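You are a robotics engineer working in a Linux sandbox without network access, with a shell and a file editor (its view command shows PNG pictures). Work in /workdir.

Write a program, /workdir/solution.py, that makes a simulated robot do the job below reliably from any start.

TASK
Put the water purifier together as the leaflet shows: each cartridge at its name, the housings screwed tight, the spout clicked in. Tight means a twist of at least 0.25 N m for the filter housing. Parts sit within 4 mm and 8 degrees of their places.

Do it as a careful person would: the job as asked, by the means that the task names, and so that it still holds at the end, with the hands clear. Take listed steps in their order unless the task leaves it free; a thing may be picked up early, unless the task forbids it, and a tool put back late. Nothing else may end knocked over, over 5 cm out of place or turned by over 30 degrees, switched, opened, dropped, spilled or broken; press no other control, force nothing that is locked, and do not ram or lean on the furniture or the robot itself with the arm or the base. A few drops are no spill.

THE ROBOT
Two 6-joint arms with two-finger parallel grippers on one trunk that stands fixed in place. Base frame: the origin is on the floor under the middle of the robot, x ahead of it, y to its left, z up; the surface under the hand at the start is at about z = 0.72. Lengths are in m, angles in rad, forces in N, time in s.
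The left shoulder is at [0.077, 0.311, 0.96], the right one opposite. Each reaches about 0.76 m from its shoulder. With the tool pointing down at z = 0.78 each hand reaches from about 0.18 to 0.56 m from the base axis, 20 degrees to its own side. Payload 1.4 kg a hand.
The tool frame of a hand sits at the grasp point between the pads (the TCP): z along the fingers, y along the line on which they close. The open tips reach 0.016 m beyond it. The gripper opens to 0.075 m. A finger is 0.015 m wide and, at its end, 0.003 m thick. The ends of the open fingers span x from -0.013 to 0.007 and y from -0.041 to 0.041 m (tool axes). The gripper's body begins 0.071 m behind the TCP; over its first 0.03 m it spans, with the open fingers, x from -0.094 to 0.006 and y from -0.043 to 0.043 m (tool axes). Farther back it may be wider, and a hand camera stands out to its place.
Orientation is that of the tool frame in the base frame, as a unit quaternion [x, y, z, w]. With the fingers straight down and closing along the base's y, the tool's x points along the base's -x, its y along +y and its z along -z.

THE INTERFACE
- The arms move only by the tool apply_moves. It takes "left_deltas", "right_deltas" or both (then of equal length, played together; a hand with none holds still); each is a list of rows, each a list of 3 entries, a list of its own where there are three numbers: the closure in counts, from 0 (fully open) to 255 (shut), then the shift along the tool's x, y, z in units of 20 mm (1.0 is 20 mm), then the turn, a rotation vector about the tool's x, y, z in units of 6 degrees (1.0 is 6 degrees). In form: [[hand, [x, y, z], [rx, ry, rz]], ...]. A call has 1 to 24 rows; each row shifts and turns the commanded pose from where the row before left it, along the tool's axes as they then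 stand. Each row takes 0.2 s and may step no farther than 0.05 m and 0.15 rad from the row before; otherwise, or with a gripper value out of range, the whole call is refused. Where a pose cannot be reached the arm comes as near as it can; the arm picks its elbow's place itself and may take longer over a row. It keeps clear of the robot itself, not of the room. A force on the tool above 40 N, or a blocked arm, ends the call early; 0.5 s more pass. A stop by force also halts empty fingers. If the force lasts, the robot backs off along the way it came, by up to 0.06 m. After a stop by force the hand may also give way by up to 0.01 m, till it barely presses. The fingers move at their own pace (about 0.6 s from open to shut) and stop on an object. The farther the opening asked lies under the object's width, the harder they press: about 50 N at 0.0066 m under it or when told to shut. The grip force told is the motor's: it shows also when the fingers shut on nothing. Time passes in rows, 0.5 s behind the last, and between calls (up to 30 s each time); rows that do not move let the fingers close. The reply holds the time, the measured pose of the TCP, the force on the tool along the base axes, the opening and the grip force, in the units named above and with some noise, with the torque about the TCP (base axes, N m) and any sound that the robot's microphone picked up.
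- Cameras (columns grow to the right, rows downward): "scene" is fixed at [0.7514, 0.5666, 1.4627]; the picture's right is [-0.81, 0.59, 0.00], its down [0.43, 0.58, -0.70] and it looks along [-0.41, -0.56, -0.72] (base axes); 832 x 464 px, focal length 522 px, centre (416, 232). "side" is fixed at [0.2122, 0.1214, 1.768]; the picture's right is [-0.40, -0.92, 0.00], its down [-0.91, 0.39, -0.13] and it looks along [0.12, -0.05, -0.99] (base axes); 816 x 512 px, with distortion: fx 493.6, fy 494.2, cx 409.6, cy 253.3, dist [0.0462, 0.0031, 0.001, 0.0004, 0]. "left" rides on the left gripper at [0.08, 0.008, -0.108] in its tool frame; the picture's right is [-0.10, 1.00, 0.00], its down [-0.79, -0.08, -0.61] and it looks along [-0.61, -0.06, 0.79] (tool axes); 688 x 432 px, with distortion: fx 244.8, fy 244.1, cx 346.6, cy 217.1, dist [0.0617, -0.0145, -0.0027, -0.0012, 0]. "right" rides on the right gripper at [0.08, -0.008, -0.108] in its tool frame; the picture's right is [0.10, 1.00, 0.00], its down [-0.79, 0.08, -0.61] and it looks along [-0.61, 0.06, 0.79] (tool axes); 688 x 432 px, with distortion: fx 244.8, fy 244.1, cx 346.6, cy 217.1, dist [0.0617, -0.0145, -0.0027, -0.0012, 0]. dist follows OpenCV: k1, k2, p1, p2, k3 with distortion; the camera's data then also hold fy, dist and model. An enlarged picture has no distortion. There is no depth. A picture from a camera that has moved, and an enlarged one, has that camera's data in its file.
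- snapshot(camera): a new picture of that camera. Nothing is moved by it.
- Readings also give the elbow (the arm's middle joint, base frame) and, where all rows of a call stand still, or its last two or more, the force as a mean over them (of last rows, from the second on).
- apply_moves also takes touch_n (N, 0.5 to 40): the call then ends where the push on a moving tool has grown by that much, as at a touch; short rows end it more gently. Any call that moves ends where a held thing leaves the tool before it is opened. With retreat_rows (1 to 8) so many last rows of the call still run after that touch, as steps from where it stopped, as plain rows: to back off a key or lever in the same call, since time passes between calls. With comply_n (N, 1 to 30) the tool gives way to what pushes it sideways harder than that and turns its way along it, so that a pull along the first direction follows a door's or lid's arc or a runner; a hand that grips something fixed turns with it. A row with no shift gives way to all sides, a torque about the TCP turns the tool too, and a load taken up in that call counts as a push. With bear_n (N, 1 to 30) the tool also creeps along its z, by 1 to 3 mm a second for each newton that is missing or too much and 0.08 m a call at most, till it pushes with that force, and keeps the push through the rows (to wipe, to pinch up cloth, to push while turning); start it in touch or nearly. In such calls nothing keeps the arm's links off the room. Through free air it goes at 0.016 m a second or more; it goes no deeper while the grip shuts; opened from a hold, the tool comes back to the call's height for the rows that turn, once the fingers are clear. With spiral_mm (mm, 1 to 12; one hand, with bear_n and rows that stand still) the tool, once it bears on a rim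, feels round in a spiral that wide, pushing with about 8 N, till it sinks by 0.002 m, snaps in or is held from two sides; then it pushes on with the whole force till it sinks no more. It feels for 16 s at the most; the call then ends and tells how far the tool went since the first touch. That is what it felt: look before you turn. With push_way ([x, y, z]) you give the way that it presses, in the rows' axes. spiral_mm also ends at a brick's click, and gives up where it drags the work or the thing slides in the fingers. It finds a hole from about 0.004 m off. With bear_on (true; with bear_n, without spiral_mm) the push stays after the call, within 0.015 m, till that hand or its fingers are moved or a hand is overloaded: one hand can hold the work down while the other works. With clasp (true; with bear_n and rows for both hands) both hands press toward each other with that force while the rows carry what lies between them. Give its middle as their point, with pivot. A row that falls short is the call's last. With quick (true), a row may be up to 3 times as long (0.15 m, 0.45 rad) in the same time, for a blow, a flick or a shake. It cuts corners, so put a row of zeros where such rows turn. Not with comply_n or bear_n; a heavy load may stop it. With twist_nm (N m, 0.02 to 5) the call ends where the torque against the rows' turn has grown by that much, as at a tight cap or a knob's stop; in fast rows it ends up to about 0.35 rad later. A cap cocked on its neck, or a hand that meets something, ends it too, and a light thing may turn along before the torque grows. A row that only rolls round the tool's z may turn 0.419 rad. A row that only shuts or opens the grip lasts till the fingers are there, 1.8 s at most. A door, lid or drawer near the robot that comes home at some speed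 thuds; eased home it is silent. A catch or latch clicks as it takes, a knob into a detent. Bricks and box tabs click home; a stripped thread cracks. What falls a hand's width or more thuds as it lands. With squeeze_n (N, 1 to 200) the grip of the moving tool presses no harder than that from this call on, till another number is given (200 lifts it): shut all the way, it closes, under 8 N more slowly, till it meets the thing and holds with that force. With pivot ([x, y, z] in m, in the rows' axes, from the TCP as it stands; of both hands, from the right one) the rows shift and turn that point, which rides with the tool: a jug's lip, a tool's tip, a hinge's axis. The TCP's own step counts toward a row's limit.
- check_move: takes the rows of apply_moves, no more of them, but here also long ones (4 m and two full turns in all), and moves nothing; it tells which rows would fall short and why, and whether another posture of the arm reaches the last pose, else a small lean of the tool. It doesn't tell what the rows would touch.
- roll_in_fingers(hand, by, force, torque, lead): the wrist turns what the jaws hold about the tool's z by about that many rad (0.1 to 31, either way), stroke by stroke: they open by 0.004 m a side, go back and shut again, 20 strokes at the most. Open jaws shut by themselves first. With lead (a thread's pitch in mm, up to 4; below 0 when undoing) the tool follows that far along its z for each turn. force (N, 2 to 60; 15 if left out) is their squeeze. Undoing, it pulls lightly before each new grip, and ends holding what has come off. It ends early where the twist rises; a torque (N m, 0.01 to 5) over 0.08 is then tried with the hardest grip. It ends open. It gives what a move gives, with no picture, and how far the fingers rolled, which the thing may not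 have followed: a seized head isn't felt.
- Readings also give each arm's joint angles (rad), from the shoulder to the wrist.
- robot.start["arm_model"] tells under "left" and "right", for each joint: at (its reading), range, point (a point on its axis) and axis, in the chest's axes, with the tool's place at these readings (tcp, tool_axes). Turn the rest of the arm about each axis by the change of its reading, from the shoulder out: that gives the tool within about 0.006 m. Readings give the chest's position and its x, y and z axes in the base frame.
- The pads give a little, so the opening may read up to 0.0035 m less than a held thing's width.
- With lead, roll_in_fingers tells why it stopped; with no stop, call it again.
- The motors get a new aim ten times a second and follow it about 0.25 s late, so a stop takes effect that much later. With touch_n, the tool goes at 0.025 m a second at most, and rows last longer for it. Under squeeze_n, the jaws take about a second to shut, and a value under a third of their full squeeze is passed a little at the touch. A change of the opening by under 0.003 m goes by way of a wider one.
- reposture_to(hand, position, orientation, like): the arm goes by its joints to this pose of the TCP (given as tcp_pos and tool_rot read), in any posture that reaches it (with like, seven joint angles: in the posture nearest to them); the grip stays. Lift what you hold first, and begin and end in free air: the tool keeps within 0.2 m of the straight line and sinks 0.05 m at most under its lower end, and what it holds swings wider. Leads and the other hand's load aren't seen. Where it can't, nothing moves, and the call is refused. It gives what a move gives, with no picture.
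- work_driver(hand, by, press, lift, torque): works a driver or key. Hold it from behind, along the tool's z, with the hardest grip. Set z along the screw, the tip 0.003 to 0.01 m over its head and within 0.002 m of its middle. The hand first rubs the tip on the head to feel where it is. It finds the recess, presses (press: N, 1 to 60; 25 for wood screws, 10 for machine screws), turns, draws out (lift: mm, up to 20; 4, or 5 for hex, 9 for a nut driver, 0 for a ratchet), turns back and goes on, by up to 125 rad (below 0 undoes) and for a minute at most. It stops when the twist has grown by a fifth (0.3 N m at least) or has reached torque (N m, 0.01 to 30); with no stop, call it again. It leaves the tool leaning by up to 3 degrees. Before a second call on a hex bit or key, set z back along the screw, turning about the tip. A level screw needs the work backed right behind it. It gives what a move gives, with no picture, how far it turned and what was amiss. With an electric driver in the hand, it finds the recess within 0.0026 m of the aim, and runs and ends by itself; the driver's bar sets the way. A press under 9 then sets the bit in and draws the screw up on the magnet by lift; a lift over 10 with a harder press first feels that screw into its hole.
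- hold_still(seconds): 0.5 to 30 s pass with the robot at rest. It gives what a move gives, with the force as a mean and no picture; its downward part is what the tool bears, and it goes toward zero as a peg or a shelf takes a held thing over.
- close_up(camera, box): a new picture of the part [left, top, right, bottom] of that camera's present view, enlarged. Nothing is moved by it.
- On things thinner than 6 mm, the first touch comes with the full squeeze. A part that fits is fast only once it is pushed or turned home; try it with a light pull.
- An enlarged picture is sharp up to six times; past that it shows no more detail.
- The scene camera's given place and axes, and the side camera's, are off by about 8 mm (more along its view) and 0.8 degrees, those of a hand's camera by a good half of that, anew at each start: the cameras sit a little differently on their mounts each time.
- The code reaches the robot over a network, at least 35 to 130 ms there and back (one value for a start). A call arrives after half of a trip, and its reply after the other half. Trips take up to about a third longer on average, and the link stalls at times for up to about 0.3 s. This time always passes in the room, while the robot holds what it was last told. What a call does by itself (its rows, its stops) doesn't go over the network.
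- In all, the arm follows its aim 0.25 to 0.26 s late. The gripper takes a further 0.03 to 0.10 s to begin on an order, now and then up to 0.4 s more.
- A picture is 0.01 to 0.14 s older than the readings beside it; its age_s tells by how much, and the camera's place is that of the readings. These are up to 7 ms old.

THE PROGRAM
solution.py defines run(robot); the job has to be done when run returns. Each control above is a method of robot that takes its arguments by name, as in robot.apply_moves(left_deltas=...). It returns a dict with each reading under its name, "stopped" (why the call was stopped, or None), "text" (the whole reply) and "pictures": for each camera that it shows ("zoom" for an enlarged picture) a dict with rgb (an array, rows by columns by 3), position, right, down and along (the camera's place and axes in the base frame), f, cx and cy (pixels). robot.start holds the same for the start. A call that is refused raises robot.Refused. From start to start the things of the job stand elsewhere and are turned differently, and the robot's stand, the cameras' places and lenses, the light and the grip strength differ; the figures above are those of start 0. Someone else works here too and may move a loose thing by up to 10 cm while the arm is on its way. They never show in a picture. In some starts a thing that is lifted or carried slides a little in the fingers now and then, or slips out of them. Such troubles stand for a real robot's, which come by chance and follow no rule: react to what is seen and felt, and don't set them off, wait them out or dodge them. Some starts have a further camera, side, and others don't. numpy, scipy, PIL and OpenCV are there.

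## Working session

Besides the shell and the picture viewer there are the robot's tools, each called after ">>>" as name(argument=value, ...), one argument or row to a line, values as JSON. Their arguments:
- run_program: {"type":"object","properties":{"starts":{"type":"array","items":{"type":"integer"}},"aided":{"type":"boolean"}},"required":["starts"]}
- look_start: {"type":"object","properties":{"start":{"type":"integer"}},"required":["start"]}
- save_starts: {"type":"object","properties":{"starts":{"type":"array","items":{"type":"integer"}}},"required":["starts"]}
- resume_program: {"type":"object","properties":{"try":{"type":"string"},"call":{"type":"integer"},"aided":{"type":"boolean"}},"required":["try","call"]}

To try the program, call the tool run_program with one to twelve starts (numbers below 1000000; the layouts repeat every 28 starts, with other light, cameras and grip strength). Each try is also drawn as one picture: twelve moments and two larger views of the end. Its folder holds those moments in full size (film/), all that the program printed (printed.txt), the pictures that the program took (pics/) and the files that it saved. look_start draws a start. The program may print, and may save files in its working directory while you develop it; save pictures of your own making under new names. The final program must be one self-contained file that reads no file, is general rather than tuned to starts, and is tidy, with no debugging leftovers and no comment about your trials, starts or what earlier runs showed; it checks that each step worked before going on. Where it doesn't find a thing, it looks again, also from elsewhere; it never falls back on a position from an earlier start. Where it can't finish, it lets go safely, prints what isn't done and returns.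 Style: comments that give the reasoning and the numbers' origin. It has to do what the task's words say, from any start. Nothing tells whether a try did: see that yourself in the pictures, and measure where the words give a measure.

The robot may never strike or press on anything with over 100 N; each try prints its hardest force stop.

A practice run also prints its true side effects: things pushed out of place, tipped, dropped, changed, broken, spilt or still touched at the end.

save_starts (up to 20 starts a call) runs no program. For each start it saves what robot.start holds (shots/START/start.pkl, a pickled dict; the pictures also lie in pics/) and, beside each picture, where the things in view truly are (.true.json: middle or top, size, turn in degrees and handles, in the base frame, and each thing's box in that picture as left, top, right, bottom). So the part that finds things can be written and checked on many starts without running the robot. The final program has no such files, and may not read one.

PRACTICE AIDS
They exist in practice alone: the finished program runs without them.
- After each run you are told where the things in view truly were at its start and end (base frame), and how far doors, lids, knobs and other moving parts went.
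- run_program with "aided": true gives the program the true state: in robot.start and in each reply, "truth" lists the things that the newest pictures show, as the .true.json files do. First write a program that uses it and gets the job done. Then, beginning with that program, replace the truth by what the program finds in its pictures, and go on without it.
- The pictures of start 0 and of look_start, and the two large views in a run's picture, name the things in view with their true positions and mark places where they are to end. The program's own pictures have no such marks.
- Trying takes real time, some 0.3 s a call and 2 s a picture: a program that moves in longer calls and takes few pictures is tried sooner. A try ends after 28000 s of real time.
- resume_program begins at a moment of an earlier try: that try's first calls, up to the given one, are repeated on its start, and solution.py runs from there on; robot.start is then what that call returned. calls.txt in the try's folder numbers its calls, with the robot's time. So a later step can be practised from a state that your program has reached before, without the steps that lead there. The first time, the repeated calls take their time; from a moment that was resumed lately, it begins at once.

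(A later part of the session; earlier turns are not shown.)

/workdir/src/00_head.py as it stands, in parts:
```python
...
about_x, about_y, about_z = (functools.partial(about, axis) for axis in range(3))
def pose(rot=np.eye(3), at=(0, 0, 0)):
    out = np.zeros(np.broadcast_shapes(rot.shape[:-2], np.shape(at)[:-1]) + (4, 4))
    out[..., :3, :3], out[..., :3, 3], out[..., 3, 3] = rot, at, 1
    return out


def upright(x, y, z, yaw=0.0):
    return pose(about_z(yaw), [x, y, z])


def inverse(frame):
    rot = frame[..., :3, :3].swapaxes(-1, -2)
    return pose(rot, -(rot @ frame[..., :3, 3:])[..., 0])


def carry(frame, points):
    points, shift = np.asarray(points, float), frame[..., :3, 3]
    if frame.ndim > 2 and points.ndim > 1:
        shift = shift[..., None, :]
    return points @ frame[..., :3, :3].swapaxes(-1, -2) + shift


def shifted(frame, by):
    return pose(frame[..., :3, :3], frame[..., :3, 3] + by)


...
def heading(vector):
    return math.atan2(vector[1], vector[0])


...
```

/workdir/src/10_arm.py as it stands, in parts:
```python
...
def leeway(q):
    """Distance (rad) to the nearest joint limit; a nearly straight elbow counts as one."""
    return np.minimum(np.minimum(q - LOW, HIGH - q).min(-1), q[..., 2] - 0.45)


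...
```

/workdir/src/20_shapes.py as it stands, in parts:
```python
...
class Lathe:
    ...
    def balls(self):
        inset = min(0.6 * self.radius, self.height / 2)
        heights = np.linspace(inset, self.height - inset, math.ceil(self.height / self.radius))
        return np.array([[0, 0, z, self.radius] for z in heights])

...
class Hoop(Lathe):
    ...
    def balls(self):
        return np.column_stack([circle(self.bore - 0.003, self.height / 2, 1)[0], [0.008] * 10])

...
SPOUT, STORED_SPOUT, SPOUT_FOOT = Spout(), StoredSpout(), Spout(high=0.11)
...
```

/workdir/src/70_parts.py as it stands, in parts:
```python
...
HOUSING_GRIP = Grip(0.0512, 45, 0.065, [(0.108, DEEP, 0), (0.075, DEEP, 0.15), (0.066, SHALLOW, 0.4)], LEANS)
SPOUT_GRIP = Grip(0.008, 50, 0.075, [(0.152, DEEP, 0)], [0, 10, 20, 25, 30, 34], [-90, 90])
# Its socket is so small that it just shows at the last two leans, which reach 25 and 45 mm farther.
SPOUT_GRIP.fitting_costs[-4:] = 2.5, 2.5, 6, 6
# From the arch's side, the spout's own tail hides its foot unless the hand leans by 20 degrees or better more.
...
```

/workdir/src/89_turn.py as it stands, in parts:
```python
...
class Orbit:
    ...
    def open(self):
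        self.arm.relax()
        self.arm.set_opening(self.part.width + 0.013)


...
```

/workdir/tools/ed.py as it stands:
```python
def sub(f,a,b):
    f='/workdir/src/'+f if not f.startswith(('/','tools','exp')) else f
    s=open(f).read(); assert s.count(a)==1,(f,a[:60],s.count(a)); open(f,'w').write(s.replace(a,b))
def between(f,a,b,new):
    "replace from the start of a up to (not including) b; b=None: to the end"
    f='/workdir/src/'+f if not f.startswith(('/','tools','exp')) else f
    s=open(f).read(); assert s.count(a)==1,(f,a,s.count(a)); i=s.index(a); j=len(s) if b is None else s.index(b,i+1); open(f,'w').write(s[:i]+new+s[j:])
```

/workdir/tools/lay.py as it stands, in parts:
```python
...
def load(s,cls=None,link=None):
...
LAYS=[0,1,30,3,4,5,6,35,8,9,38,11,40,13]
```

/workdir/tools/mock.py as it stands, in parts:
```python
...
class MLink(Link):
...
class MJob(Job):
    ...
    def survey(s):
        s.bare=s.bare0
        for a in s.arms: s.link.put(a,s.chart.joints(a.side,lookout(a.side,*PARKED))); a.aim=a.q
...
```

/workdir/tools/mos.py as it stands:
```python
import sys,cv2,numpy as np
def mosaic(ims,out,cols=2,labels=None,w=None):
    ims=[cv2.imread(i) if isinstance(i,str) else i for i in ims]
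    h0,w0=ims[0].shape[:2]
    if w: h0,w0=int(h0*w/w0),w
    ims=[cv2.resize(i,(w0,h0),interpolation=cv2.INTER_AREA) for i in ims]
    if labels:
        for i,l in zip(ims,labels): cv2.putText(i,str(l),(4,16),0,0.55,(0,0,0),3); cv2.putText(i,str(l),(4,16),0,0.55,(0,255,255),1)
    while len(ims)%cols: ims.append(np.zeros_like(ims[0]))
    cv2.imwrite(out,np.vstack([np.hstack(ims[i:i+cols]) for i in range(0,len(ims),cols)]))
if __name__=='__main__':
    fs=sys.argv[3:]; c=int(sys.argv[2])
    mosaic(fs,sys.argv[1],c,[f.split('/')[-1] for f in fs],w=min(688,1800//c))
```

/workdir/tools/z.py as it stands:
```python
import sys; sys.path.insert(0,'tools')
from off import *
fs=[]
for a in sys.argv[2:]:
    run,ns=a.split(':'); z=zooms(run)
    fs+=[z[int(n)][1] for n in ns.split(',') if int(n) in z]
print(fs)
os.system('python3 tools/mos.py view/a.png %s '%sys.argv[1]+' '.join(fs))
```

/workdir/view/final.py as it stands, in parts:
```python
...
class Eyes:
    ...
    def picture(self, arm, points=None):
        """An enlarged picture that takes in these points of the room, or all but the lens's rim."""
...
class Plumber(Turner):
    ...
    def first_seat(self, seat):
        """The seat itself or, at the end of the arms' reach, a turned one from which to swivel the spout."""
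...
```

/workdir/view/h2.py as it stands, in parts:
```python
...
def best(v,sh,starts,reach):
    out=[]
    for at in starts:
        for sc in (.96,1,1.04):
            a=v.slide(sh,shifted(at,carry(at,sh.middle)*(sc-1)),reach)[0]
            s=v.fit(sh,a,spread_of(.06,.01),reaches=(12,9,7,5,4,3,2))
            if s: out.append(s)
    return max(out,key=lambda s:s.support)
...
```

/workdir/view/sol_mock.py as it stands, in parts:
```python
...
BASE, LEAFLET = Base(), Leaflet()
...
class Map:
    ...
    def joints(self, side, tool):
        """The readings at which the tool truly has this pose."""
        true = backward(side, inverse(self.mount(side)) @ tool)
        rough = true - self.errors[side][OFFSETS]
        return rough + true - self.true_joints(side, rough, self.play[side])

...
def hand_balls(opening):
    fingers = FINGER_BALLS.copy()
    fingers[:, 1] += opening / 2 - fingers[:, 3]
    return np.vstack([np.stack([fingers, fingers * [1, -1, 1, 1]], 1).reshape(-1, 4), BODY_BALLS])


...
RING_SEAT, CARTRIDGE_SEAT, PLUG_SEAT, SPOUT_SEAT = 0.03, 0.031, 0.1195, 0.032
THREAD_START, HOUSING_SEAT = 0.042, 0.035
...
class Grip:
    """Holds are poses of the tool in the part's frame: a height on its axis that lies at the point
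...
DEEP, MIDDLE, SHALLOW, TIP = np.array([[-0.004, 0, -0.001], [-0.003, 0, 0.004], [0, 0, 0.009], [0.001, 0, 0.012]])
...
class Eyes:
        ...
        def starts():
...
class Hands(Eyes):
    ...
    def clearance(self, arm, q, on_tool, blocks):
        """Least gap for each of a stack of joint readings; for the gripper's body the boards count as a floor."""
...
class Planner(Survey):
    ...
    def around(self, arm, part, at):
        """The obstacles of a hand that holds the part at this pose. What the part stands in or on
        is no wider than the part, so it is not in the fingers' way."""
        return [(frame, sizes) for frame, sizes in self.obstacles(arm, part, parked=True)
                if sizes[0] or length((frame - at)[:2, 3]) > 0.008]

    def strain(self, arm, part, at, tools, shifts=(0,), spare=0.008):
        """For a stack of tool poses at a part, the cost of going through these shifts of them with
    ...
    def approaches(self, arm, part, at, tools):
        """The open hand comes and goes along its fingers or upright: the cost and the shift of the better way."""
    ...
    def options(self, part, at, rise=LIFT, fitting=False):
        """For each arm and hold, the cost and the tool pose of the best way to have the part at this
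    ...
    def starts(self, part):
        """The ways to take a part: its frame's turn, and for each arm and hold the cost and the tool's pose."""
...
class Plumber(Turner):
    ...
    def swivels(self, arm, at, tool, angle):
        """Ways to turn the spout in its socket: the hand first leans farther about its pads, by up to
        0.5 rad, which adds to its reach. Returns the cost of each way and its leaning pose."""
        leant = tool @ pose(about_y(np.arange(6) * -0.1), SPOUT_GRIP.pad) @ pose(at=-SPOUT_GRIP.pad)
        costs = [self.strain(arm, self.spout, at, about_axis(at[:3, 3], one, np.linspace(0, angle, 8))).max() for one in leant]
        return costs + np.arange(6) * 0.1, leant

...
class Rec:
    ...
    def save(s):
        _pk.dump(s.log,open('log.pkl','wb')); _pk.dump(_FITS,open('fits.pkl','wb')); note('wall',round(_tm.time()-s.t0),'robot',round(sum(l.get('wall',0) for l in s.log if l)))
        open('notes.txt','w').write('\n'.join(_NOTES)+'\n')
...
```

```bash
cd /workdir; cat tools/mk.sh; cat tools/mock.py | head -120; ls dev 2>/dev/null; grep -h "PLAN spout\|FIRST SEAT" runs/04[0-3]*/printed.txt 2>/dev/null | head; cat tools/nt.sh; sed -n 1,54p src/70_parts.py
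```

```text
#!/bin/sh
cd /workdir; cat src/*.py tools/harness.py exp/$1.py > solution.py; python3 -m py_compile solution.py
exec(open('/workdir/tools/lay.py').read())
import traceback
VERB='-v' in sys.argv
_n=note
LOGS=[]
def note(*a,**k):
    t=' '.join(map(_fmt,a)); LOGS.append(t)
    if VERB: print(t)
class MLink(Link):
    def __init__(s):
        st=dict(pickle.load(open('/workdir/shots/0/start.pkl','rb'))); super().__init__(types.SimpleNamespace(start=st,log=[])); s.rows=0; s.calls=0; s.turned=0; s.pics=0; s.J=None; s.low=(1,'')
    def put(s,arm,q):
        s.readings[arm.name+'_joint angles']=np.insert(q,2,0); s.readings[arm.name+'_tcp_pos']=forward(arm.side,q)[0][:3,3]
    def call(s,name,**k): s.calls+=1
    def play(s,aims,**o):
        n=max(map(len,aims.values())); s.rows+=n; s.calls+=1+(n-1)//24; s.readings['time_s']=s.rows*.2+s.calls*.7+s.pics*.5
        for arm,own in aims.items():
            q=q0=arm.q; arm.rows(own)
            for a in own:
                lag=(FRICTION_LAG+arm.load_lag(q))*(1.5 if o.get('quick') else 1); q=np.clip(q,a-lag,a+lag)
            arm.aim=own[-1]; s.put(arm,q)
            if arm.closure==255 and s.J.tightening: s.turned-=difference(forward(arm.side,q)[0],forward(arm.side,q0)[0])[2]
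            s.readings[arm.name+'_torque']=[0,0,.6 if s.turned>19 and arm.closure==255 else .1]
            s.readings[arm.name+'_opening']=s.width-.001 if arm.closure==255 else .075*(1-arm.closure/255)
class V:
    def forget(s): pass
class MJob(Job):
    tightening=False
    def survey(s):
        s.bare=s.bare0
        for a in s.arms: s.link.put(a,s.chart.joints(a.side,lookout(a.side,*PARKED))); a.aim=a.q
    def picture(s,arm,points=None): s.link.pics+=1; return V()
    def look(s,arm,points,things,widely=False): s.link.pics+=1; return things
    def observe_held(s,v,p): return True
    def find_base(s,v): return True
    def click_in(s,arm): s.link.heard+='snap'
    def see_heading(s,part): pass
    def draw_spout(s,arm,part): s.lift(arm,part,LIFT)
    def inspect(s,arm,part): s.link.pics+=1; return True
    def close_on(s,arm,part,sq): s.link.width=part.width; return super().close_on(arm,part,sq)
    def find_at(s,part,seat,arm=None): s.link.pics+=1; part.mark=resting(part.shape,s.base.mark.pose@seat,.001)
    def tighten(s,seat): s.link.turned=0; s.tightening=True; super().tighten(seat); s.tightening=False
for s in [int(a) for a in sys.argv[1:] if a[0]!='-'] or LAYS:
    L=MLink(); J=load(s,MJob,L); L.J=J; J.bare0=J.bare; J.bare=None; t0=time.process_time(); LOGS.clear()
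    try: J.work()
    except Exception: traceback.print_exc()
    print(s,'cpu %.0f time %.0f rows %d calls %d pics %d'%(time.process_time()-t0,L.readings['time_s'],L.rows,L.calls,L.pics),flush=True)
    if not VERB:
        for t in LOGS:
            if t.startswith(('PLAN spout','TROUBLE','PORCH')): print('   ',t)
        P=[t.split() for t in LOGS if t.startswith('PLAN')]; print('    plans',len(P),'max cost',sorted((float(next(w for w in p if w[0].isdigit())),p[1]) for p in P)[-3:],'brush',[p[-1] for p in P if p[-1]!='0'],'orbits',[t.split()[-1] for t in LOGS if t.startswith('ORBIT')])
25 PLAN spout 3.308 right 30 True [ 0.541 -0.032  0.752] -40 1 0
81 PLAN spout 3.339 right 30 True [ 0.527 -0.008  0.752] -50 1 0
186 PLAN spout 7.776 right 34 True [ 0.526 -0.008  0.752] -50 1 0
22 PLAN spout 3.306 right 30 True [ 0.541 -0.035  0.752] -40 1 0
94 PLAN spout 3.372 right 30 True [ 0.536 -0.018  0.752] -50 1 0
75 PLAN spout 3.431 right 30 True [ 0.528 -0.001  0.752] -50 1 0
152 PLAN spout 3.282 right 30 True [ 0.528 -0.001  0.752] -50 1 0
240 PLAN spout 9.122 right 34 True [ 0.53  -0.002  0.752] -50 1 0
268 PLAN spout 6.708 right 34 True [ 0.53  -0.002  0.752] -20 1 0
25 PLAN spout 3.688 right 30 True [ 0.541 -0.032  0.752] -20 1 0
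#!/bin/sh
# notes of a run between two call numbers
awk -v a=$2 -v b=$3 '$1+0>=a && $1+0<=b' /workdir/runs/$1/notes.txt | cut -c1-${4:-170}
# ---------------------------------------------------------------- the parts and how they are held

# Heights of the fitted parts' feet over the table, from fits to pictures. A housing comes to rest
# on the start of its thread and goes down 7 mm in three turns.
RING_SEAT, CARTRIDGE_SEAT, PLUG_SEAT, SPOUT_SEAT = 0.03, 0.031, 0.1195, 0.032
THREAD_START, HOUSING_SEAT = 0.042, 0.035
TIP_CORNERS = np.array([[0.006, 0, -0.003], [0.006, 0, 0.0155], [-0.0023, 0, 0.0156], [-0.0122, 0, 0.0069]])
SPINS = pose(about_z(np.radians(np.arange(0, 360, 10))))


class Grip:
    """Holds are poses of the tool in the part's frame: a height on its axis that lies at the point
    pad between the fingers, and a lean about the line on which they close.

    A lean of 10 to 25 degrees lets the camera see the foot of the part best. Leaning the other
    way, or so far that the place under the foot leaves the picture, a hold cannot fit the part.
    """

    def __init__(self, width, squeeze, stand_off, places, leans, spins=(0,), by_tips=False):
        self.squeeze, self.stand_off, self.pad = squeeze, stand_off, places[0][1]
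        holds, leaning, costs = [], [], []
        for (height, pad, cost), lean, spin in itertools.product(places, np.radians(leans), np.radians(spins)):
            rot = hand_axes(spin, lean)
            lowest = ((TIP_CORNERS - pad) @ rot[2]).min() if by_tips else 0
            hold = pose(rot, Z * (height - lowest) - rot @ pad)
            # The gripper's body begins 0.071 m behind the TCP.
            if by_tips or carry(inverse(hold), circle(width / 2, 0, 1)[0])[:, 2].min() > -0.062:
                holds.append(hold)
                leaning.append(lean)
                costs.append(cost)
        self.holds, self.leans, self.costs = np.array(holds), np.array(leaning), np.array(costs)
        self.widths = np.full(len(holds), width)
        # The camera sits at x = 0.08, z = -0.108 in the tool frame and sees slopes x / z of up to 0.04.
        under = carry(inverse(self.holds), circle(max(width / 2, 0.02), -0.02, 1)[0])
        slopes = ((under[..., 0] - 0.08) / (under[..., 2] + 0.108)).max(1)
        costs = 2 * np.maximum(0.15 - self.leans, 0) + 2.5 * np.maximum(self.leans - 0.42, 0) + 8 * np.maximum(slopes + 0.03, 0)
        self.fitting_costs = np.where((self.leans >= 0) & (self.leans < 1.1) & (slopes < 0.04), costs, np.inf)

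    def extend(self, other):
        """Add the holds of another grip, which only serve to turn the part over or to pass it on."""
        other.fitting_costs[:] = np.inf
        for name in ("holds", "leans", "costs", "widths", "fitting_costs"):
            setattr(self, name, np.concatenate([getattr(self, name), getattr(other, name)]))


LEANS = [-135, -120, -105, -90, -75, -60, -45, -30, -15, 0, 10, 20, 30, 40, 50, 60, 75, 90, 105, 120, 135]
# Points between the pads, in the middle of their width, from deep in the hand to near the tips.
DEEP, MIDDLE, SHALLOW, TIP = np.array([[-0.004, 0, -0.001], [-0.003, 0, 0.004], [0, 0, 0.009], [0.001, 0, 0.012]])
RING_GRIP = Grip(0.055, 45, 0.03, [(-0.001, TIP, 0), (0.0015, TIP, 0.5)], [0, 10, 20, 30, 40], by_tips=True)
PLUG_GRIP = Grip(0.015, 20, 0.035, [(0.0185, SHALLOW, 0)], LEANS[3:-1], by_tips=True)
# A plug whose knob is on the table can be taken only across its flange.
PLUG_GRIP.extend(Grip(0.028, 20, 0.035, [(0.0126, SHALLOW, 0.2)], np.outer([-1, 1], range(70, 180, 10)).ravel()))
CARTRIDGE_GRIP = Grip(0.0346, 25, 0.055, [(0.07, MIDDLE, 0), (0.05, MIDDLE, 0.1), (0.05, SHALLOW, 0.4)], LEANS[1:-1])
HOUSING_GRIP = Grip(0.0512, 45, 0.065, [(0.108, DEEP, 0), (0.075, DEEP, 0.15), (0.066, SHALLOW, 0.4)], LEANS)
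```

```bash
cd /workdir; export OMP_NUM_THREADS=1; nproc; grep "PLAN spout" runs/03[6-9]*/notes.txt runs/04[23]*/notes.txt | grep " 34 " | cut -c1-150; cat tools/lay.py | head -30; cat exp/sw2.py
cat > /tmp/alt.py <<'E'
import sys
src=open('/workdir/tools/mock.py').read().split('for s in [int(a)')[0]
exec(src)
for s in map(int,sys.argv[1:]):
    L=MLink(); J=load(s,MJob,L); L.J=J; J.bare0=J.bare; J.survey()
    for neck in range(3):
        for parts,h in ((J.rings,RING_SEAT),(J.cartridges,CARTRIDGE_SEAT),(J.plugs,PLUG_SEAT),(J.housings,HOUSING_SEAT)):
            parts[neck].mark=None; parts[neck].seat=upright(*BASE.necks[neck],h)
    seat=upright(*BASE.socket,SPOUT_SEAT)
    np.set_printoptions(linewidth=200,precision=1,suppress=True)
    print(s,(J.base.mark.pose@seat)[:2,3].round(3).tolist(),math.degrees(heading(J.base.mark.pose[:3,0])))
    print('taking',J.starts(J.spout)[0][1][:,:12])
    for a in (0,-20,20,-30,30,-40,40,-50,50):
        at=J.base.mark.pose@seat@pose(about_z(math.radians(a)))
        c,t=J.options(J.spout,at,fitting=True)
        k=np.unravel_index(c.argmin(),c.shape)[0]
        print(a,k,c[k,:12],[round(J.swivels(J.arms[k],at,t[k,h],-math.radians(a))[0].min(),1) for h in range(12) if np.isfinite(c[k,h])])
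E
timeout 100 python3 /tmp/alt.py 25
```

```text
1
runs/037_start15/notes.txt:20 PLAN spout 14.68 right 34 False [0.48  0.041 0.752] -110 1 0
runs/037_start15/notes.txt:59 PLAN spout 15.66 right 34 False [0.48  0.041 0.752] -110 1 0
runs/037_start15/notes.txt:106 PLAN spout 7.143 left 34 True [0.48  0.041 0.752] 0 1 0
runs/042_start156/notes.txt:722 PLAN spout 9.015 right 34 True [ 0.541 -0.034  0.752] -20 1 0
runs/042_start156/notes.txt:738 PLAN spout 9.65 right 34 True [ 0.541 -0.034  0.752] -20 1 0
runs/042_start156/notes.txt:751 PLAN spout 10.3 right 34 True [ 0.541 -0.034  0.752] -20 1 0
runs/042_start156/notes.txt:764 PLAN spout 10.95 right 34 True [ 0.541 -0.034  0.752] -20 1 0
runs/042_start156/notes.txt:777 PLAN spout 11.58 right 34 True [ 0.541 -0.034  0.752] -20 1 0
runs/042_start156/notes.txt:788 PLAN spout 12.41 right 34 True [ 0.541 -0.034  0.752] -20 1 0
runs/042_start156/notes.txt:800 PLAN spout 13.46 right 34 True [ 0.541 -0.034  0.752] -20 1 0
runs/042_start156/notes.txt:808 PLAN spout 14.51 right 34 True [ 0.541 -0.034  0.752] -20 1 0
runs/042_start156/notes.txt:821 PLAN spout 15.56 right 34 True [ 0.541 -0.034  0.752] -20 1 0
runs/042_start156/notes.txt:829 PLAN spout 16.62 right 34 True [ 0.541 -0.034  0.752] -20 1 0
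runs/042_start156/notes.txt:841 PLAN spout 17.68 right 34 True [ 0.541 -0.034  0.752] -20 1 0
runs/042_start156/notes.txt:873 PLAN spout 19.2 right 34 True [ 0.541 -0.037  0.752] -30 1 0
runs/042_start156/notes.txt:886 PLAN spout 20.21 right 34 True [ 0.541 -0.036  0.752] -30 1 0
runs/042_start156/notes.txt:898 PLAN spout 21.24 right 34 True [ 0.54  -0.036  0.752] -30 1 0
runs/042_start156/notes.txt:907 PLAN spout 22.25 right 34 True [ 0.54  -0.036  0.752] -30 1 0
runs/042_start156/notes.txt:920 PLAN spout 23.25 right 34 True [ 0.54  -0.036  0.752] -30 1 0
runs/042_start156/notes.txt:930 PLAN spout 24.26 right 34 True [ 0.54  -0.036  0.752] -30 1 0
runs/042_start156/notes.txt:939 PLAN spout 25.27 right 34 True [ 0.54  -0.035  0.752] -30 1 0
runs/042_start156/notes.txt:948 PLAN spout 26.27 right 34 True [ 0.54  -0.035  0.752] -30 1 0
runs/042_start156/notes.txt:958 PLAN spout 27.28 right 34 True [ 0.54  -0.035  0.752] -30 1 0
runs/042_start156/notes.txt:968 PLAN spout 28.28 right 34 True [ 0.54  -0.035  0.752] -30 1 0
runs/042_start156/notes.txt:998 PLAN spout 30.41 right 34 True [ 0.54  -0.035  0.752] -30 1 0
runs/042_start156/notes.txt:1009 PLAN spout 31.41 right 34 True [ 0.54  -0.034  0.752] -30 1 0
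runs/042_start156/notes.txt:1017 PLAN spout 32.42 right 34 True [ 0.54  -0.035  0.752] -30 1 0
runs/042_start156/notes.txt:1026 PLAN spout 33.43 right 34 True [ 0.54  -0.035  0.752] -30 1 0
runs/042_start156/notes.txt:1037 PLAN spout 34.42 right 34 True [ 0.54  -0.035  0.752] -30 1 0
runs/042_start156/notes.txt:1049 PLAN spout 35.42 right 34 True [ 0.54  -0.035  0.752] -30 1 0
runs/042_start156/notes.txt:1057 PLAN spout 36.41 right 34 True [ 0.54  -0.034  0.752] -30 1 0
runs/042_start156/notes.txt:1066 PLAN spout 37.42 right 34 True [ 0.54  -0.035  0.752] -30 1 0
runs/042_start156/notes.txt:1077 PLAN spout 38.42 right 34 True [ 0.54  -0.034  0.752] -30 1 0
runs/042_start156/notes.txt:1087 PLAN spout 39.43 right 34 True [ 0.54  -0.034  0.752] -30 1 0
runs/042_start156/notes.txt:1116 PLAN spout 41.33 right 34 True [ 0.54  -0.036  0.752] -30 1 0
runs/042_start156/notes.txt:1128 PLAN spout 42.32 right 34 True [ 0.54  -0.035  0.752] -30 1 0
runs/042_start156/notes.txt:1141 PLAN spout 43.32 right 34 True [ 0.54  -0.035  0.752] -30 1 0
runs/042_start156/notes.txt:1150 PLAN spout 44.31 right 34 True [ 0.54  -0.035  0.752] -30 1 0
runs/042_start156/notes.txt:1162 PLAN spout 45.32 right 34 True [ 0.54  -0.035  0.752] -30 1 0
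runs/042_start156/notes.txt:1171 PLAN spout 46.33 right 34 True [ 0.54  -0.035  0.752] -30 1 0
runs/042_start156/notes.txt:1182 PLAN spout 47.33 right 34 True [ 0.54  -0.035  0.752] -30 1 0
runs/042_start156/notes.txt:1195 PLAN spout 48.35 right 34 True [ 0.54  -0.035  0.752] -30 1 0
runs/042_start156/notes.txt:1203 PLAN spout 49.34 right 34 True [ 0.54  -0.035  0.752] -30 1 0
runs/042_start156/notes.txt:1214 PLAN spout 50.34 right 34 True [ 0.54  -0.035  0.752] -30 1 0
runs/042_start165/notes.txt:878 PLAN spout 7.041 right 34 True [ 0.618 -0.176  0.752] 0 1 0
exec(open('/workdir/tools/off.py').read())
import time
def load(s,cls=None,link=None):
    "a job that has surveyed cached layout s; what the replay got wrong is taken from the truth"
    c=pickle.load(open(f'/workdir/view/lay_{s}.pkl','rb')); st=dict(pickle.load(open('/workdir/shots/0/start.pkl','rb')))
    J=(cls or Planner)(link or Link(types.SimpleNamespace(start=st,log=[]))); T=things(s%28)
    J.base.mark=resting(BASE,c['base'],.001); J.fixtures=c['fixtures']; J.bare=c['bare']; J.chart.errors=c['errors']
    b=[t for t in T if 'base' in t['name']][0]; G=c['base']@inverse(upright(*b['centre'][:2],TABLE,np.radians(b['yaw'])))
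    used=[]
    for rnd in (0,1):
      for p,at in zip(J.parts,c['parts']):
        if p.mark: continue
        own=[t for t in T if p.name in t['name'] and 'board' not in t['name'] and t not in used]
        if rnd==0:
            if at is None or p is J.spout: continue
            m=carry(inverse(G)@at,p.shape.middle); t=min(own,key=lambda t:length(m-t['centre']))
            if length(m-t['centre'])<.015 and abs(np.degrees(np.arccos(min(1,at[2,2])))-t['tilt'])<10: p.mark=resting(p.shape,at,.002); used.append(t)
        else:
            t=own[0]; used.append(t); yaw=np.radians(t['yaw']); cc=np.array(t['centre'])
            if p is J.spout: at=shifted(STORED_SPOUT.stance(0,yaw,0),(cc+about_z(yaw)@Y*.0235)*[1,1,0])
            elif t['tilt']<10: at=upright(cc[0],cc[1],t['foot_top_z'][0])
            else: at=shifted(p.shape.stance(np.radians(min(p.tilts,key=lambda a:abs(a-t['tilt']))),yaw,TABLE),cc*[1,1,0])
            p.mark=resting(p.shape,G@at,.002)
    ys=[carry(at,p.shape.middle)[1] for p,at in J.known()]; J.span=(min(ys),max(ys)) if not os.environ.get('NOSPAN') else (-9,9)
    return J
LAYS=[0,1,30,3,4,5,6,35,8,9,38,11,40,13]
class Cap(BaseException): pass
def guarded(robot,body,wall=3600,troubles=6):
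    import traceback
    robot=Rec(robot); J=Job(Link(robot)); P=Job.attempt; C=Link.call
    def persist(s,step,*a):
        try: return P(s,step,*a)
        finally: robot.save()
    def call(s,name,**k):
        if _tm.time()-robot.t0>wall or sum(' TROUBLE ' in t for t in _NOTES)>troubles: raise Cap()
        return C(s,name,**k)
    Job.attempt=persist; Link.call=call
    try: body(J)
    except Cap: note('CAP'); print('CAP')
    except Exception: note('CRASH',traceback.format_exc()); print(traceback.format_exc())
    finally: robot.save(); print('time',J.link.readings['time_s'],'calls',len(robot.log),_NOTES[-1],'cpu',round(_tm.process_time()))
def run(robot): guarded(robot,Job.work,4200,7)
def body(J):
    J.attempt(0,J.survey)
    for n in BASE.necks: J.fixtures+=HOUSING.blocks(J.base.mark.pose@upright(*n,HOUSING_SEAT))
    seat=upright(*BASE.socket,SPOUT_SEAT); m=0
    for k in range(4):
        if not (J.spout_stands_square() and J.clicked()): m=0 if J.attempt(m,J.put_spout,seat) else m+1
    print('in',(J.spout_stands_square() and J.clicked()))
    J.leave()
    for t in _NOTES:
        if any(w in t for w in ('SWIVEL','CLICK','MEET','PLAN','YAW','TROUBLE')): print(t)
def run(robot): guarded(robot,body,900,4)
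25 [0.622, -0.173] -71.09308711077033
taking [[inf inf inf inf inf inf inf inf inf inf inf inf]
 [inf 0.2 inf 0.1 inf 0.1 inf 0.1 inf 0.1 inf 0.1]]
0 1 [inf inf inf inf inf inf inf inf inf inf inf 6.8] [np.float64(0.3)]
-20 1 [inf inf inf inf inf inf inf inf inf inf inf  7.] [np.float64(0.3)]
20 1 [inf inf inf inf inf inf inf inf inf inf inf 8.2] [np.float64(0.4)]
-30 1 [inf inf inf inf inf inf inf inf inf inf inf  8.] [np.float64(0.3)]
30 0 [inf inf inf inf inf inf inf inf inf inf inf inf] []
-40 0 [inf inf inf inf inf inf inf inf inf inf inf inf] []
40 0 [inf inf inf inf inf inf inf inf inf inf inf inf] []
-50 0 [inf inf inf inf inf inf inf inf inf inf inf inf] []
50 0 [inf inf inf inf inf inf inf inf inf inf inf inf] []
```

```bash
cd /workdir; grep -n "def leeway" -A16 src/*.py; grep -n "def ease" -A12 src/*.py; grep -n "def on_hand" -A6 src/*.py; grep -n "def pixels" -A14 src/30_view.py; grep -n "def can_be_fitted" -B1 -A6 src/*.py; grep -n "PLAN spout" -A28 runs/042_start165/notes.txt | cut -c1-170
```

```text
src/10_arm.py:72:def leeway(q):
src/10_arm.py-73-    """Distance (rad) to the nearest joint limit; a nearly straight elbow counts as one."""
src/10_arm.py-74-    return np.minimum(np.minimum(q - LOW, HIGH - q).min(-1), q[..., 2] - 0.45)
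src/10_arm.py-75-
src/10_arm.py-76-
src/10_arm.py-77-class Arm:
src/10_arm.py-78-    """Moves one arm by joint angles, leading each joint by its friction lag."""
src/10_arm.py-79-
src/10_arm.py-80-    def __init__(self, link, name):
src/10_arm.py-81-        self.link, self.name, self.side = link, name, SIDE[name]
src/10_arm.py-82-        self.closure = 0
src/10_arm.py-83-        self.aim = self.q
src/10_arm.py-84-        self.lag_up, self.lag_down = FRICTION_LAG.copy(), -FRICTION_LAG
src/10_arm.py-85-        self.pulse_boost = np.zeros((2, 6))
src/10_arm.py-86-        link.arms.append(self)
src/10_arm.py-87-
src/10_arm.py-88-    def reading(self, what):
src/70_parts.py:117:def ease(q, gap):
src/70_parts.py-118-    """Cost of a posture from its room to the joint limits and to other things (m), a bent wrist, and
src/70_parts.py-119-    an arm that is stretched out or across the chest, where it is hard to move by a millimetre."""
src/70_parts.py-120-    room = leeway(q)
src/70_parts.py-121-    costs = (0.03 / np.maximum(room - 0.04, 1e-3) + 0.004 / (np.abs(gap) + 0.002)
src/70_parts.py-122-             + 0.25 * (q[..., 4] - math.pi / 2) ** 2 + 0.03 * q[..., 5] ** 2
src/70_parts.py-123-             + 10 * np.maximum(1.1 - q[..., 2], 0) ** 3 + 3 * np.maximum(q[..., 0] - 0.9, 0) ** 2)
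src/70_parts.py-124-    return np.where((room > 0.07) & (gap > 0), costs, np.inf)
src/40_map.py:61:    def on_hand(self, view):
src/40_map.py-62-        """Pose of the view's camera in the tool frame."""
src/40_map.py-63-        return nudged(view.mount, self.errors[view.arm.side][CAMERA])
src/40_map.py-64-
src/40_map.py-65-    def camera(self, view):
src/40_map.py-66-        if view not in self.cameras:
src/40_map.py-67-            self.cameras[view] = self.tool(view.arm.side, view.q, view.play) @ self.on_hand(view)
56:    def pixels(self, points):
57-        return self.centre + self.f * points[..., :2] / np.maximum(points[..., 2:], 1e-3)
58-
59-    def blurred(self, width, rows=ALL, columns=ALL):
60-        return cv2.GaussianBlur(cv2.LUT(self.rgb[rows, columns], LOG), (0, 0), width)
61-
62-    def probe(self, spots, width):
63-        """Log colours at an (n, m, 2) array of pixels, blurring only the part of the picture they span."""
64-        flat = spots.reshape(-1, 2)
65-        low = np.clip(flat.min(0) - 3 * width - 1, 0, self.size - 2).astype(int)
66-        high = np.clip(flat.max(0) + 3 * width + 2, low + 2, self.size).astype(int)
67-        return sample(self.blurred(max(width, 0.7), slice(low[1], high[1]), slice(low[0], high[0])), spots - low)
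68-
69-    def hide_hand(self, tool, margin):
70-        """Mask the gripper, given the tool's pose in the camera frame and a margin in m."""
src/70_parts.py-81-    @property
src/70_parts.py:82:    def can_be_fitted(self):
src/70_parts.py-83-        """Whether its hold lets the camera see its foot."""
src/70_parts.py-84-        return np.isfinite(self.grip.fitting_costs[self.hold])
src/70_parts.py-85-
src/70_parts.py-86-    def carried_balls(self):
src/70_parts.py-87-        """In the tool frame. A housing is heavy and smooth, so it gets room to slide down in the fingers."""
src/70_parts.py-88-        balls = self.shape.balls()
1114:878 PLAN spout 7.041 right 34 True [ 0.618 -0.176  0.752] 0 1 0
1115-878 travel left 1 1 1 [0.3 0.4 1. ]
1116-879 travel right 1 2 1 [ 0.32  -0.422  0.943]
1117-884 arch 12.29 0.604 0.7737
1118-884 observe spout (0.77 277)
1119-884 examine spout ((0.7733 1 1 57)) 1 [ 0.365 -0.438  0.853] [-0.024 -0.005  1.   ]
1120-884 arch 0.02607 0.7953 0.8029
1121-884 observe spout (0.8 277)
1122-884 examine spout ((0.8025 1 1 -108)) 1 [ 0.365 -0.436  0.853] [-0.023  0.008  1.   ]
1123-884 arch 0.03203 0.7942 0.8012
1124-884 observe spout (0.8 274)
1125-884   surprise 0.9 shift [ 0.16   0.379 -0.204]
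1126-888 settle [ 0.8 -1.5  1.1] -> [-1.5 -1.4  0.8] [ 0.214  0.011 -0.39 ] 2
1127-889 gripped spout 0.0077 46
1128-893 BLOCK stayed 0.2359 came 0.3389 [ 0.7 -0.9 -3.9]
1129-893 travel right 1 1 1 [ 0.615 -0.177  0.941]
1130-896 observe base (1 21)
1131-896   surprise 3.9 shift [-0.4  0.4  2. ]
1132-897 held spout (0.81 223 0.8 [ -0.7 -10.6   1.4  -2.3   0.    0.3])
1133-910 settle [-1.6 -0.6 -2.3] -> [-0.2 -2.1 -0.4] [ 0.116  0.067 -0.167] 12
1134-911 held spout (0.77 214 2.7 [-0.2 -4.9  0.3 -3.7 -0.  -1.2])
1135-911 observe base (0.91 60)
1136-911   surprise 3.4 shift [-1.5 -0.4  2.9]
1137-911 ALIGN spout [ 1.2 -0.2] 5.493 [-0.124 -0.263] 2
1138-920 settle [ 1.8 -0.1  2.5] -> [-0.2  1.3 -0.4] [0.258 0.293 0.179] 9
1139-921 held spout (0.73 189 2.5 [-4.  12.   8.1  4.1  0.3  3.1])
1140-921 observe base (0.93 52)
1141-921   surprise 2.6 shift [-0.3  0.   2.6]
1142-921 ALIGN spout [0.04  0.471] -2.292 [ 1.  -0.5] 2
```

```bash
cd /workdir; export OMP_NUM_THREADS=1; grep -n "class Spout" -A32 src/20_shapes.py; grep -n "socket" src/20_shapes.py; grep -n "^LOW\|^HIGH" src/10_arm.py
cat > /tmp/alt.py <<'E'
import sys
src=open('/workdir/tools/mock.py').read().split('for s in [int(a)')[0]
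exec(src)
np.set_printoptions(linewidth=200,precision=2,suppress=True)
for s in map(int,sys.argv[1:]):
    L=MLink(); J=load(s,MJob,L); L.J=J; J.bare0=J.bare; J.survey()
    for neck in range(3):
        for parts,h in ((J.rings,RING_SEAT),(J.cartridges,CARTRIDGE_SEAT),(J.plugs,PLUG_SEAT),(J.housings,HOUSING_SEAT)):
            parts[neck].mark=None; parts[neck].seat=upright(*BASE.necks[neck],h)
    at=J.base.mark.pose@upright(*BASE.socket,SPOUT_SEAT); arm=J.arms[1]
    B=SPOUT.balls()
    for height in (0.152,0.146):
      for lean in (30,31,32,33,34):
        g=Grip(0.008,50,0.075,[(height,DEEP,0)],[lean],[90]); t=at@g.holds[0]
        q=J.chart.joints(arm.side,shifted(t,np.outer([0,.02,.04],Z)))
        foot=inverse(g.holds[0])[:3,3]; b=carry(inverse(g.holds[0]),B[:,:3])
        print(height,lean,'leeway',leeway(q),q[-1],'cost',J.strain(arm,J.spout,at,t[None],(0,Z*.02,Z*.04)),J.approaches(arm,J.spout,at,t[None])[0],'gap',J.clearance(arm,q,hand_balls(.016),J.around(arm,J.spout,at))*1e3,'slope %.2f'%math.degrees((foot[0]-.08)/(foot[2]+.108)),'back %.4f'%(b[:,2]-B[:,3]).min())
E
timeout 100 python3 /tmp/alt.py 25; grep -h "observe base" -A3 runs/04[0-3]*/notes.txt | grep -B2 "ALIGN spout" | grep "observe base" | awk '{print $NF}' | tr -d ')' | sort -n | head -20 | tr '\n' ' '
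```

```text
159:class Spout(Lathe):
160-    """Stem and sleeve on the z axis, and a tube that arches over towards -y. Only its edges
161-    between the heights low and high are fitted."""
162-
163-    tube, arch, shank, tail, plain = 0.004, 0.028, 0.169, 0.015, 0.75
164-
165-    def __init__(self, low=-1.0, high=1.0):
166-        super().__init__([(0.005, 0, 0.0155), (0.00875, 0.0155, 0.048)], [0.0005, 0.0015], ANY_STEP)
167-        self.height, self.middle, self.reach = self.shank + self.arch + self.tube, Z * 0.12, 0.12
168-        self.low, self.high = low, high
169-
170-    def blocks(self, at):
171-        return super().blocks(at) + [
172-            block(at, 0, 0, 0, self.shank, self.tube),
173-            block(at @ pose(at=-Y * self.arch), 0, self.arch, self.shank - self.tail, self.height, self.tube)]
174-
175-    def balls(self):
176-        points = np.vstack([np.outer(np.arange(0.005, 0.05, 0.012), Z), next(self.centre_line(0.012))])
177-        return np.column_stack([points, [self.radius] * len(points)])
178-
179-    def probes(self):
180-        shank = np.outer(np.arange(0.03, self.shank, 0.012), Z)
181-        return shank, np.vstack([circle(0.016, z, 1)[0][::2] for z in shank[::2, 2]])
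182-
183-    def centre_line(self, spacing):
184-        """Points and tangents of the tube."""
185-        angle = np.arange(0, math.pi, max(spacing, 0.002) / self.arch)
186-        out = np.stack([0 * angle, np.cos(angle), np.sin(angle)], 1)
187-        top, end = Z * self.shank, Z * self.shank - Y * 2 * self.arch
188-        pieces = [line(Z * (self.solids[-1][2] + 0.004), top, X, spacing)[:2],
189-                  (top + self.arch * (out - Y), cross(X, out)), line(end, end - Z * self.tail, X, spacing)[:2]]
190-        return map(np.vstack, zip(*pieces))
191-
237:    """Origin in the middle of the footprint, x towards the spout's socket, the labels at -y."""
243:    socket, socket_radius, socket_bore, socket_top = (0.1219, 0.032), 0.0095, 0.00607, 0.0499
253:        posts.append((self.socket, self.socket_radius, self.socket_top))
297:        for radius in (self.socket_radius, self.socket_bore):
298:            parts.append((circle(radius, self.socket_top, spacing / 2, self.socket), ANY_STEP, ALL))
6:LOW = np.array([-2.583, -1.536, 0.035, -1.536, 0.035, -2.059])
7:HIGH = np.array([3.019, 2.059, 3.054, 1.536, 3.107, 2.059])
0.152 30 leeway [ 0.27  0.14 -0.1 ] [ 0.21  1.1   0.35  1.11  1.5  -0.13] cost [inf] [0.48] gap [22.99 33.27 48.05] slope -1.92 back -0.0664
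0.152 31 leeway [0.33 0.22 0.06] [ 0.21  1.02  0.51  1.01  1.5  -0.13] cost [inf] [0.33] gap [23.11 33.37 48.13] slope -1.38 back -0.0667
0.152 32 leeway [0.39 0.29 0.15] [ 0.21  0.97  0.6   0.94  1.5  -0.13] cost [1.56] [0.24] gap [23.23 33.48 48.22] slope -0.84 back -0.0670
0.152 33 leeway [0.44 0.35 0.23] [ 0.21  0.93  0.68  0.89  1.5  -0.13] cost [0.97] [0.19] gap [23.35 33.59 48.31] slope -0.30 back -0.0673
0.152 34 leeway [0.49 0.4  0.3 ] [ 0.21  0.9   0.75  0.83  1.49 -0.13] cost [0.63] [0.17] gap [23.47 33.7  48.4 ] slope 0.25 back -0.0675
0.146 30 leeway [0.3  0.18 0.  ] [ 0.21  1.06  0.45  1.05  1.5  -0.13] cost [inf] [0.41] gap [22.08 29.46 43.22] slope -2.70 back -0.0716
0.146 31 leeway [0.36 0.26 0.12] [ 0.21  1.    0.57  0.97  1.5  -0.13] cost [2.01] [0.29] gap [22.19 29.56 43.3 ] slope -2.17 back -0.0719
0.146 32 leeway [0.41 0.32 0.2 ] [ 0.21  0.96  0.65  0.91  1.5  -0.13] cost [1.18] [0.22] gap [22.23 29.67 43.4 ] slope -1.65 back -0.0721
0.146 33 leeway [0.46 0.38 0.27] [ 0.21  0.92  0.72  0.86  1.5  -0.13] cost [0.76] [0.19] gap [22.28 29.78 43.49] slope -1.12 back -0.0723
0.146 34 leeway [0.51 0.43 0.33] [ 0.21  0.89  0.78  0.81  1.49 -0.13] cost [0.51] [0.17] gap [22.33 29.89 43.59] slope -0.59 back -0.0725
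26 29 31 31 32 38 39 40 42 43 44 46 46 47 47 47 48 48 48 49 
```

```bash
cd /workdir; ls runs/042_start165/pics/*.png | sed 's/.*\///' | sort -n | tail -14 | tr '\n' ' '; python3 tools/z.py 2 042_start165:911,921 >/dev/null 2>&1; python3 - <<'E'
from PIL import Image
a=Image.open('/workdir/view/a.png').convert('RGB')
im=Image.new('RGB',(1376,432+a.height*1376//a.width))
im.paste(a.resize((1376,a.height*1376//a.width)),(0,432))
for i,n in enumerate((1163,1199)): im.paste(Image.open(f'/workdir/runs/044_start221/pics/{n}_zoom.png').convert('RGB').resize((688,432)),(688*i,0))
im.save('/workdir/view/b.png')
E
```

```text
987_zoom.png 991_zoom.png 996_zoom.png 1000_zoom.png 1013_zoom.png 1023_zoom.png 1034_zoom.png 1039_zoom.png 1043_zoom.png 1057_zoom.png 1065_zoom.png 1074_zoom.png 1078_zoom.png 1080_zoom.png 
```

View /workdir/view/b.png

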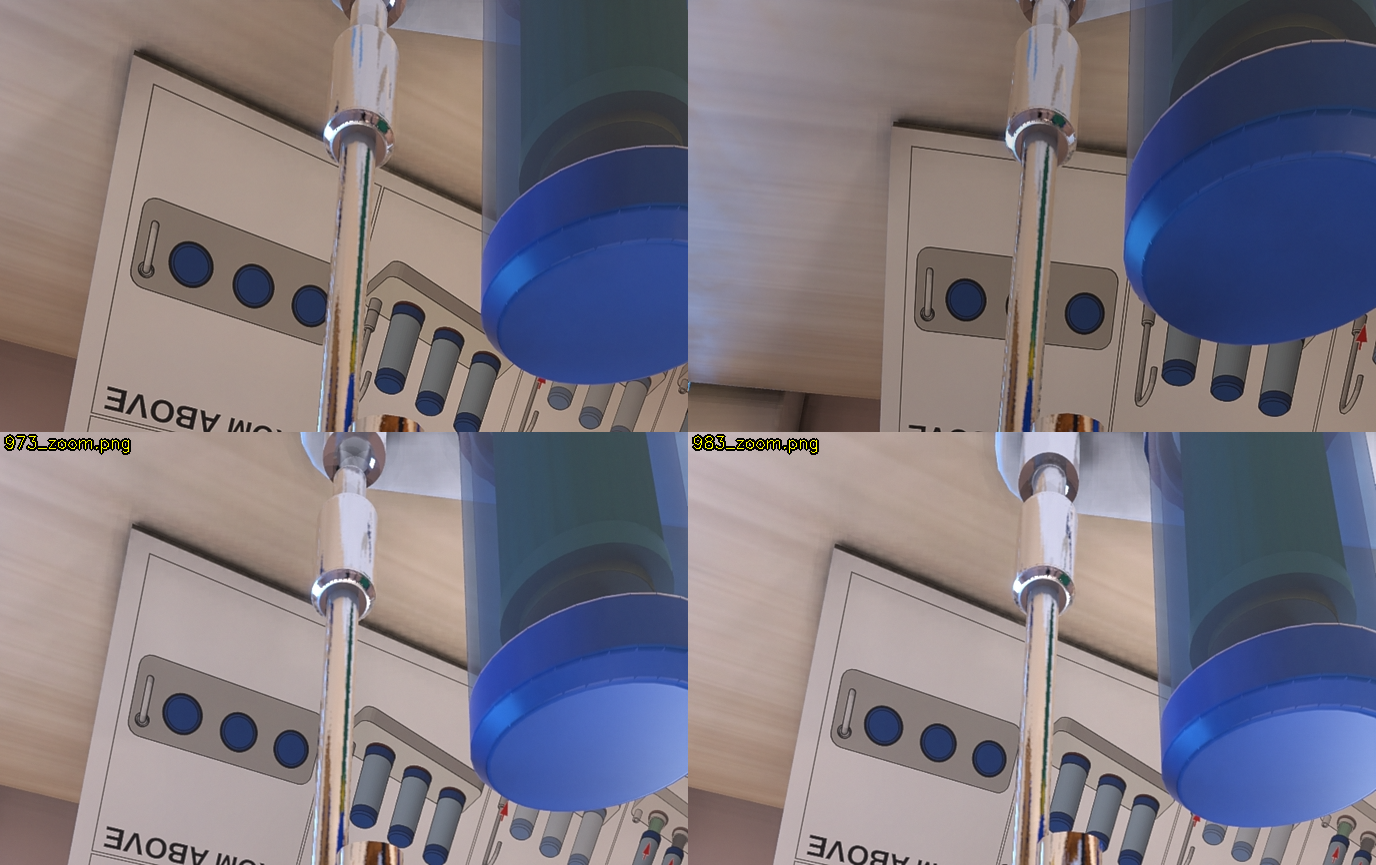

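```bash
cd /workdir; export OMP_NUM_THREADS=1
cat > /tmp/alt.py <<'E'
import sys
src=open('/workdir/tools/mock.py').read().split('for s in [int(a)')[0]
exec(src)
for s in LAYS+list(range(14,28)):
    L=MLink(); J=load(s,MJob,L); L.J=J; J.bare0=J.bare; J.survey()
    for neck in range(3):
        for parts,h in ((J.rings,RING_SEAT),(J.cartridges,CARTRIDGE_SEAT),(J.plugs,PLUG_SEAT),(J.housings,HOUSING_SEAT)):
            parts[neck].mark=None; parts[neck].seat=upright(*BASE.necks[neck],h)
    first=J.first_seat(upright(*BASE.socket,SPOUT_SEAT)); goal=J.base.mark.pose@first
    c,_=J.options(J.spout,goal,fitting=True); tk=J.starts(J.spout)[0][1]
    k,h=np.unravel_index(c.argmin(),c.shape); k2,h2=np.unravel_index((c+tk).argmin(),c.shape)
    print(s,round(math.degrees(heading(first[:3,0]))),'fit',k,round(math.degrees(SPOUT_GRIP.leans[h])),round(c.min(),1),'direct',k2,round(math.degrees(SPOUT_GRIP.leans[h2])),round((c+tk).min(),1))
E
timeout 60 python3 /tmp/alt.py > /tmp/old.txt
python3 - <<'E'
exec(open('tools/ed.py').read())
sub('70_parts.py',"[0, 10, 20, 25, 30, 34], [-90, 90])","[0, 10, 20, 25, *range(30, 35)], [-90, 90])")
sub('70_parts.py',"""# Its socket is so small that it just shows at the last two leans, which reach 25 and 45 mm farther.
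SPOUT_GRIP.fitting_costs[-4:] = 2.5, 2.5, 6, 6""","""# At a lean of 30 degrees its small socket is still 4 degrees inside the picture. Each further degree
# reaches 5 mm farther but takes half a degree of that margin, so the least lean that reaches is best.
SPOUT_GRIP.fitting_costs[-10:] = np.repeat(2.5 + np.arange(5), 2)""")
E
timeout 60 python3 /tmp/alt.py > /tmp/new.txt; paste /tmp/old.txt /tmp/new.txt; python3 tools/final.py; diff solution.py view/final_044.py
```

```text
0 0 fit 0 20 0.3 direct 0 0 inf	0 0 fit 0 20 0.3 direct 0 0 inf
1 0 fit 1 25 1.0 direct 1 25 1.2	1 0 fit 1 25 1.0 direct 1 25 1.2
30 0 fit 1 10 0.2 direct 0 0 inf	30 0 fit 1 10 0.2 direct 0 0 inf
3 0 fit 1 10 0.2 direct 0 0 inf	3 0 fit 1 10 0.2 direct 0 0 inf
4 0 fit 1 25 0.9 direct 1 25 1.1	4 0 fit 1 25 0.9 direct 1 25 1.1
5 0 fit 1 20 0.3 direct 0 0 inf	5 0 fit 1 20 0.3 direct 0 0 inf
6 0 fit 1 25 0.9 direct 1 25 1.0	6 0 fit 1 25 0.9 direct 1 25 1.0
35 0 fit 1 25 0.9 direct 1 25 1.1	35 0 fit 1 25 0.9 direct 1 25 1.1
8 0 fit 1 25 0.9 direct 1 25 1.0	8 0 fit 1 25 0.9 direct 1 25 1.0
9 0 fit 1 10 0.2 direct 0 0 inf	9 0 fit 1 10 0.2 direct 0 0 inf
38 0 fit 1 25 3.0 direct 1 25 3.2	38 0 fit 1 25 3.0 direct 1 25 3.2
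11 0 fit 1 25 0.9 direct 1 25 1.1	11 0 fit 1 25 0.9 direct 1 25 1.1
40 0 fit 1 25 0.9 direct 1 25 1.0	40 0 fit 1 25 0.9 direct 1 25 1.0
13 0 fit 0 10 0.2 direct 0 0 inf	13 0 fit 0 10 0.2 direct 0 0 inf
14 0 fit 0 10 0.3 direct 0 0 inf	14 0 fit 0 10 0.3 direct 0 0 inf
15 0 fit 0 25 0.8 direct 0 0 inf	15 0 fit 0 25 0.8 direct 0 0 inf
16 -20 fit 1 30 3.5 direct 1 30 3.7	16 -20 fit 1 30 3.5 direct 1 30 3.7
17 0 fit 1 25 0.9 direct 1 25 1.1	17 0 fit 1 25 0.9 direct 1 25 1.1
18 0 fit 1 25 1.0 direct 1 25 1.2	18 0 fit 1 25 1.0 direct 1 25 1.2
19 0 fit 0 30 3.0 direct 0 0 inf	19 0 fit 0 30 3.0 direct 0 0 inf
20 0 fit 0 20 0.3 direct 0 0 inf	20 0 fit 0 20 0.3 direct 0 0 inf
21 0 fit 1 10 0.4 direct 1 25 1.3	21 0 fit 1 10 0.4 direct 1 25 1.3
22 0 fit 1 25 0.9 direct 1 25 1.1	22 0 fit 1 25 0.9 direct 1 25 1.1
23 0 fit 1 25 0.9 direct 1 25 1.0	23 0 fit 1 25 0.9 direct 1 25 1.0
24 0 fit 1 25 0.9 direct 1 25 1.0	24 0 fit 1 25 0.9 direct 1 25 1.0
25 0 fit 1 34 6.8 direct 1 34 7.0	25 0 fit 1 32 6.3 direct 1 32 6.4
26 -30 fit 1 30 4.1 direct 1 30 4.2	26 -30 fit 1 30 4.1 direct 1 30 4.2
27 0 fit 1 10 0.2 direct 0 0 inf	27 0 fit 1 10 0.2 direct 0 0 inf
unused local stance tilt 644
unused local stance floor 644
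unused local edges eye 779
3220 lines; longest [129, 129, 129, 129, 129] over 130: 0
1521,1524c1521,1523
< SPOUT_GRIP = Grip(0.008, 50, 0.075, [(0.152, DEEP, 0)], [0, 10, 20, 25, *range(30, 35)], [-90, 90])
< # At a lean of 30 degrees its small socket is still 4 degrees inside the picture. Each further degree
< # reaches 5 mm farther but takes half a degree of that margin, so the least lean that reaches is best.
< SPOUT_GRIP.fitting_costs[-10:] = np.repeat(2.5 + np.arange(5), 2)
---
> SPOUT_GRIP = Grip(0.008, 50, 0.075, [(0.152, DEEP, 0)], [0, 10, 20, 25, 30, 34], [-90, 90])
> # Its socket is so small that it just shows at the last two leans, which reach 25 and 45 mm farther.
> SPOUT_GRIP.fitting_costs[-4:] = 2.5, 2.5, 6, 6
```

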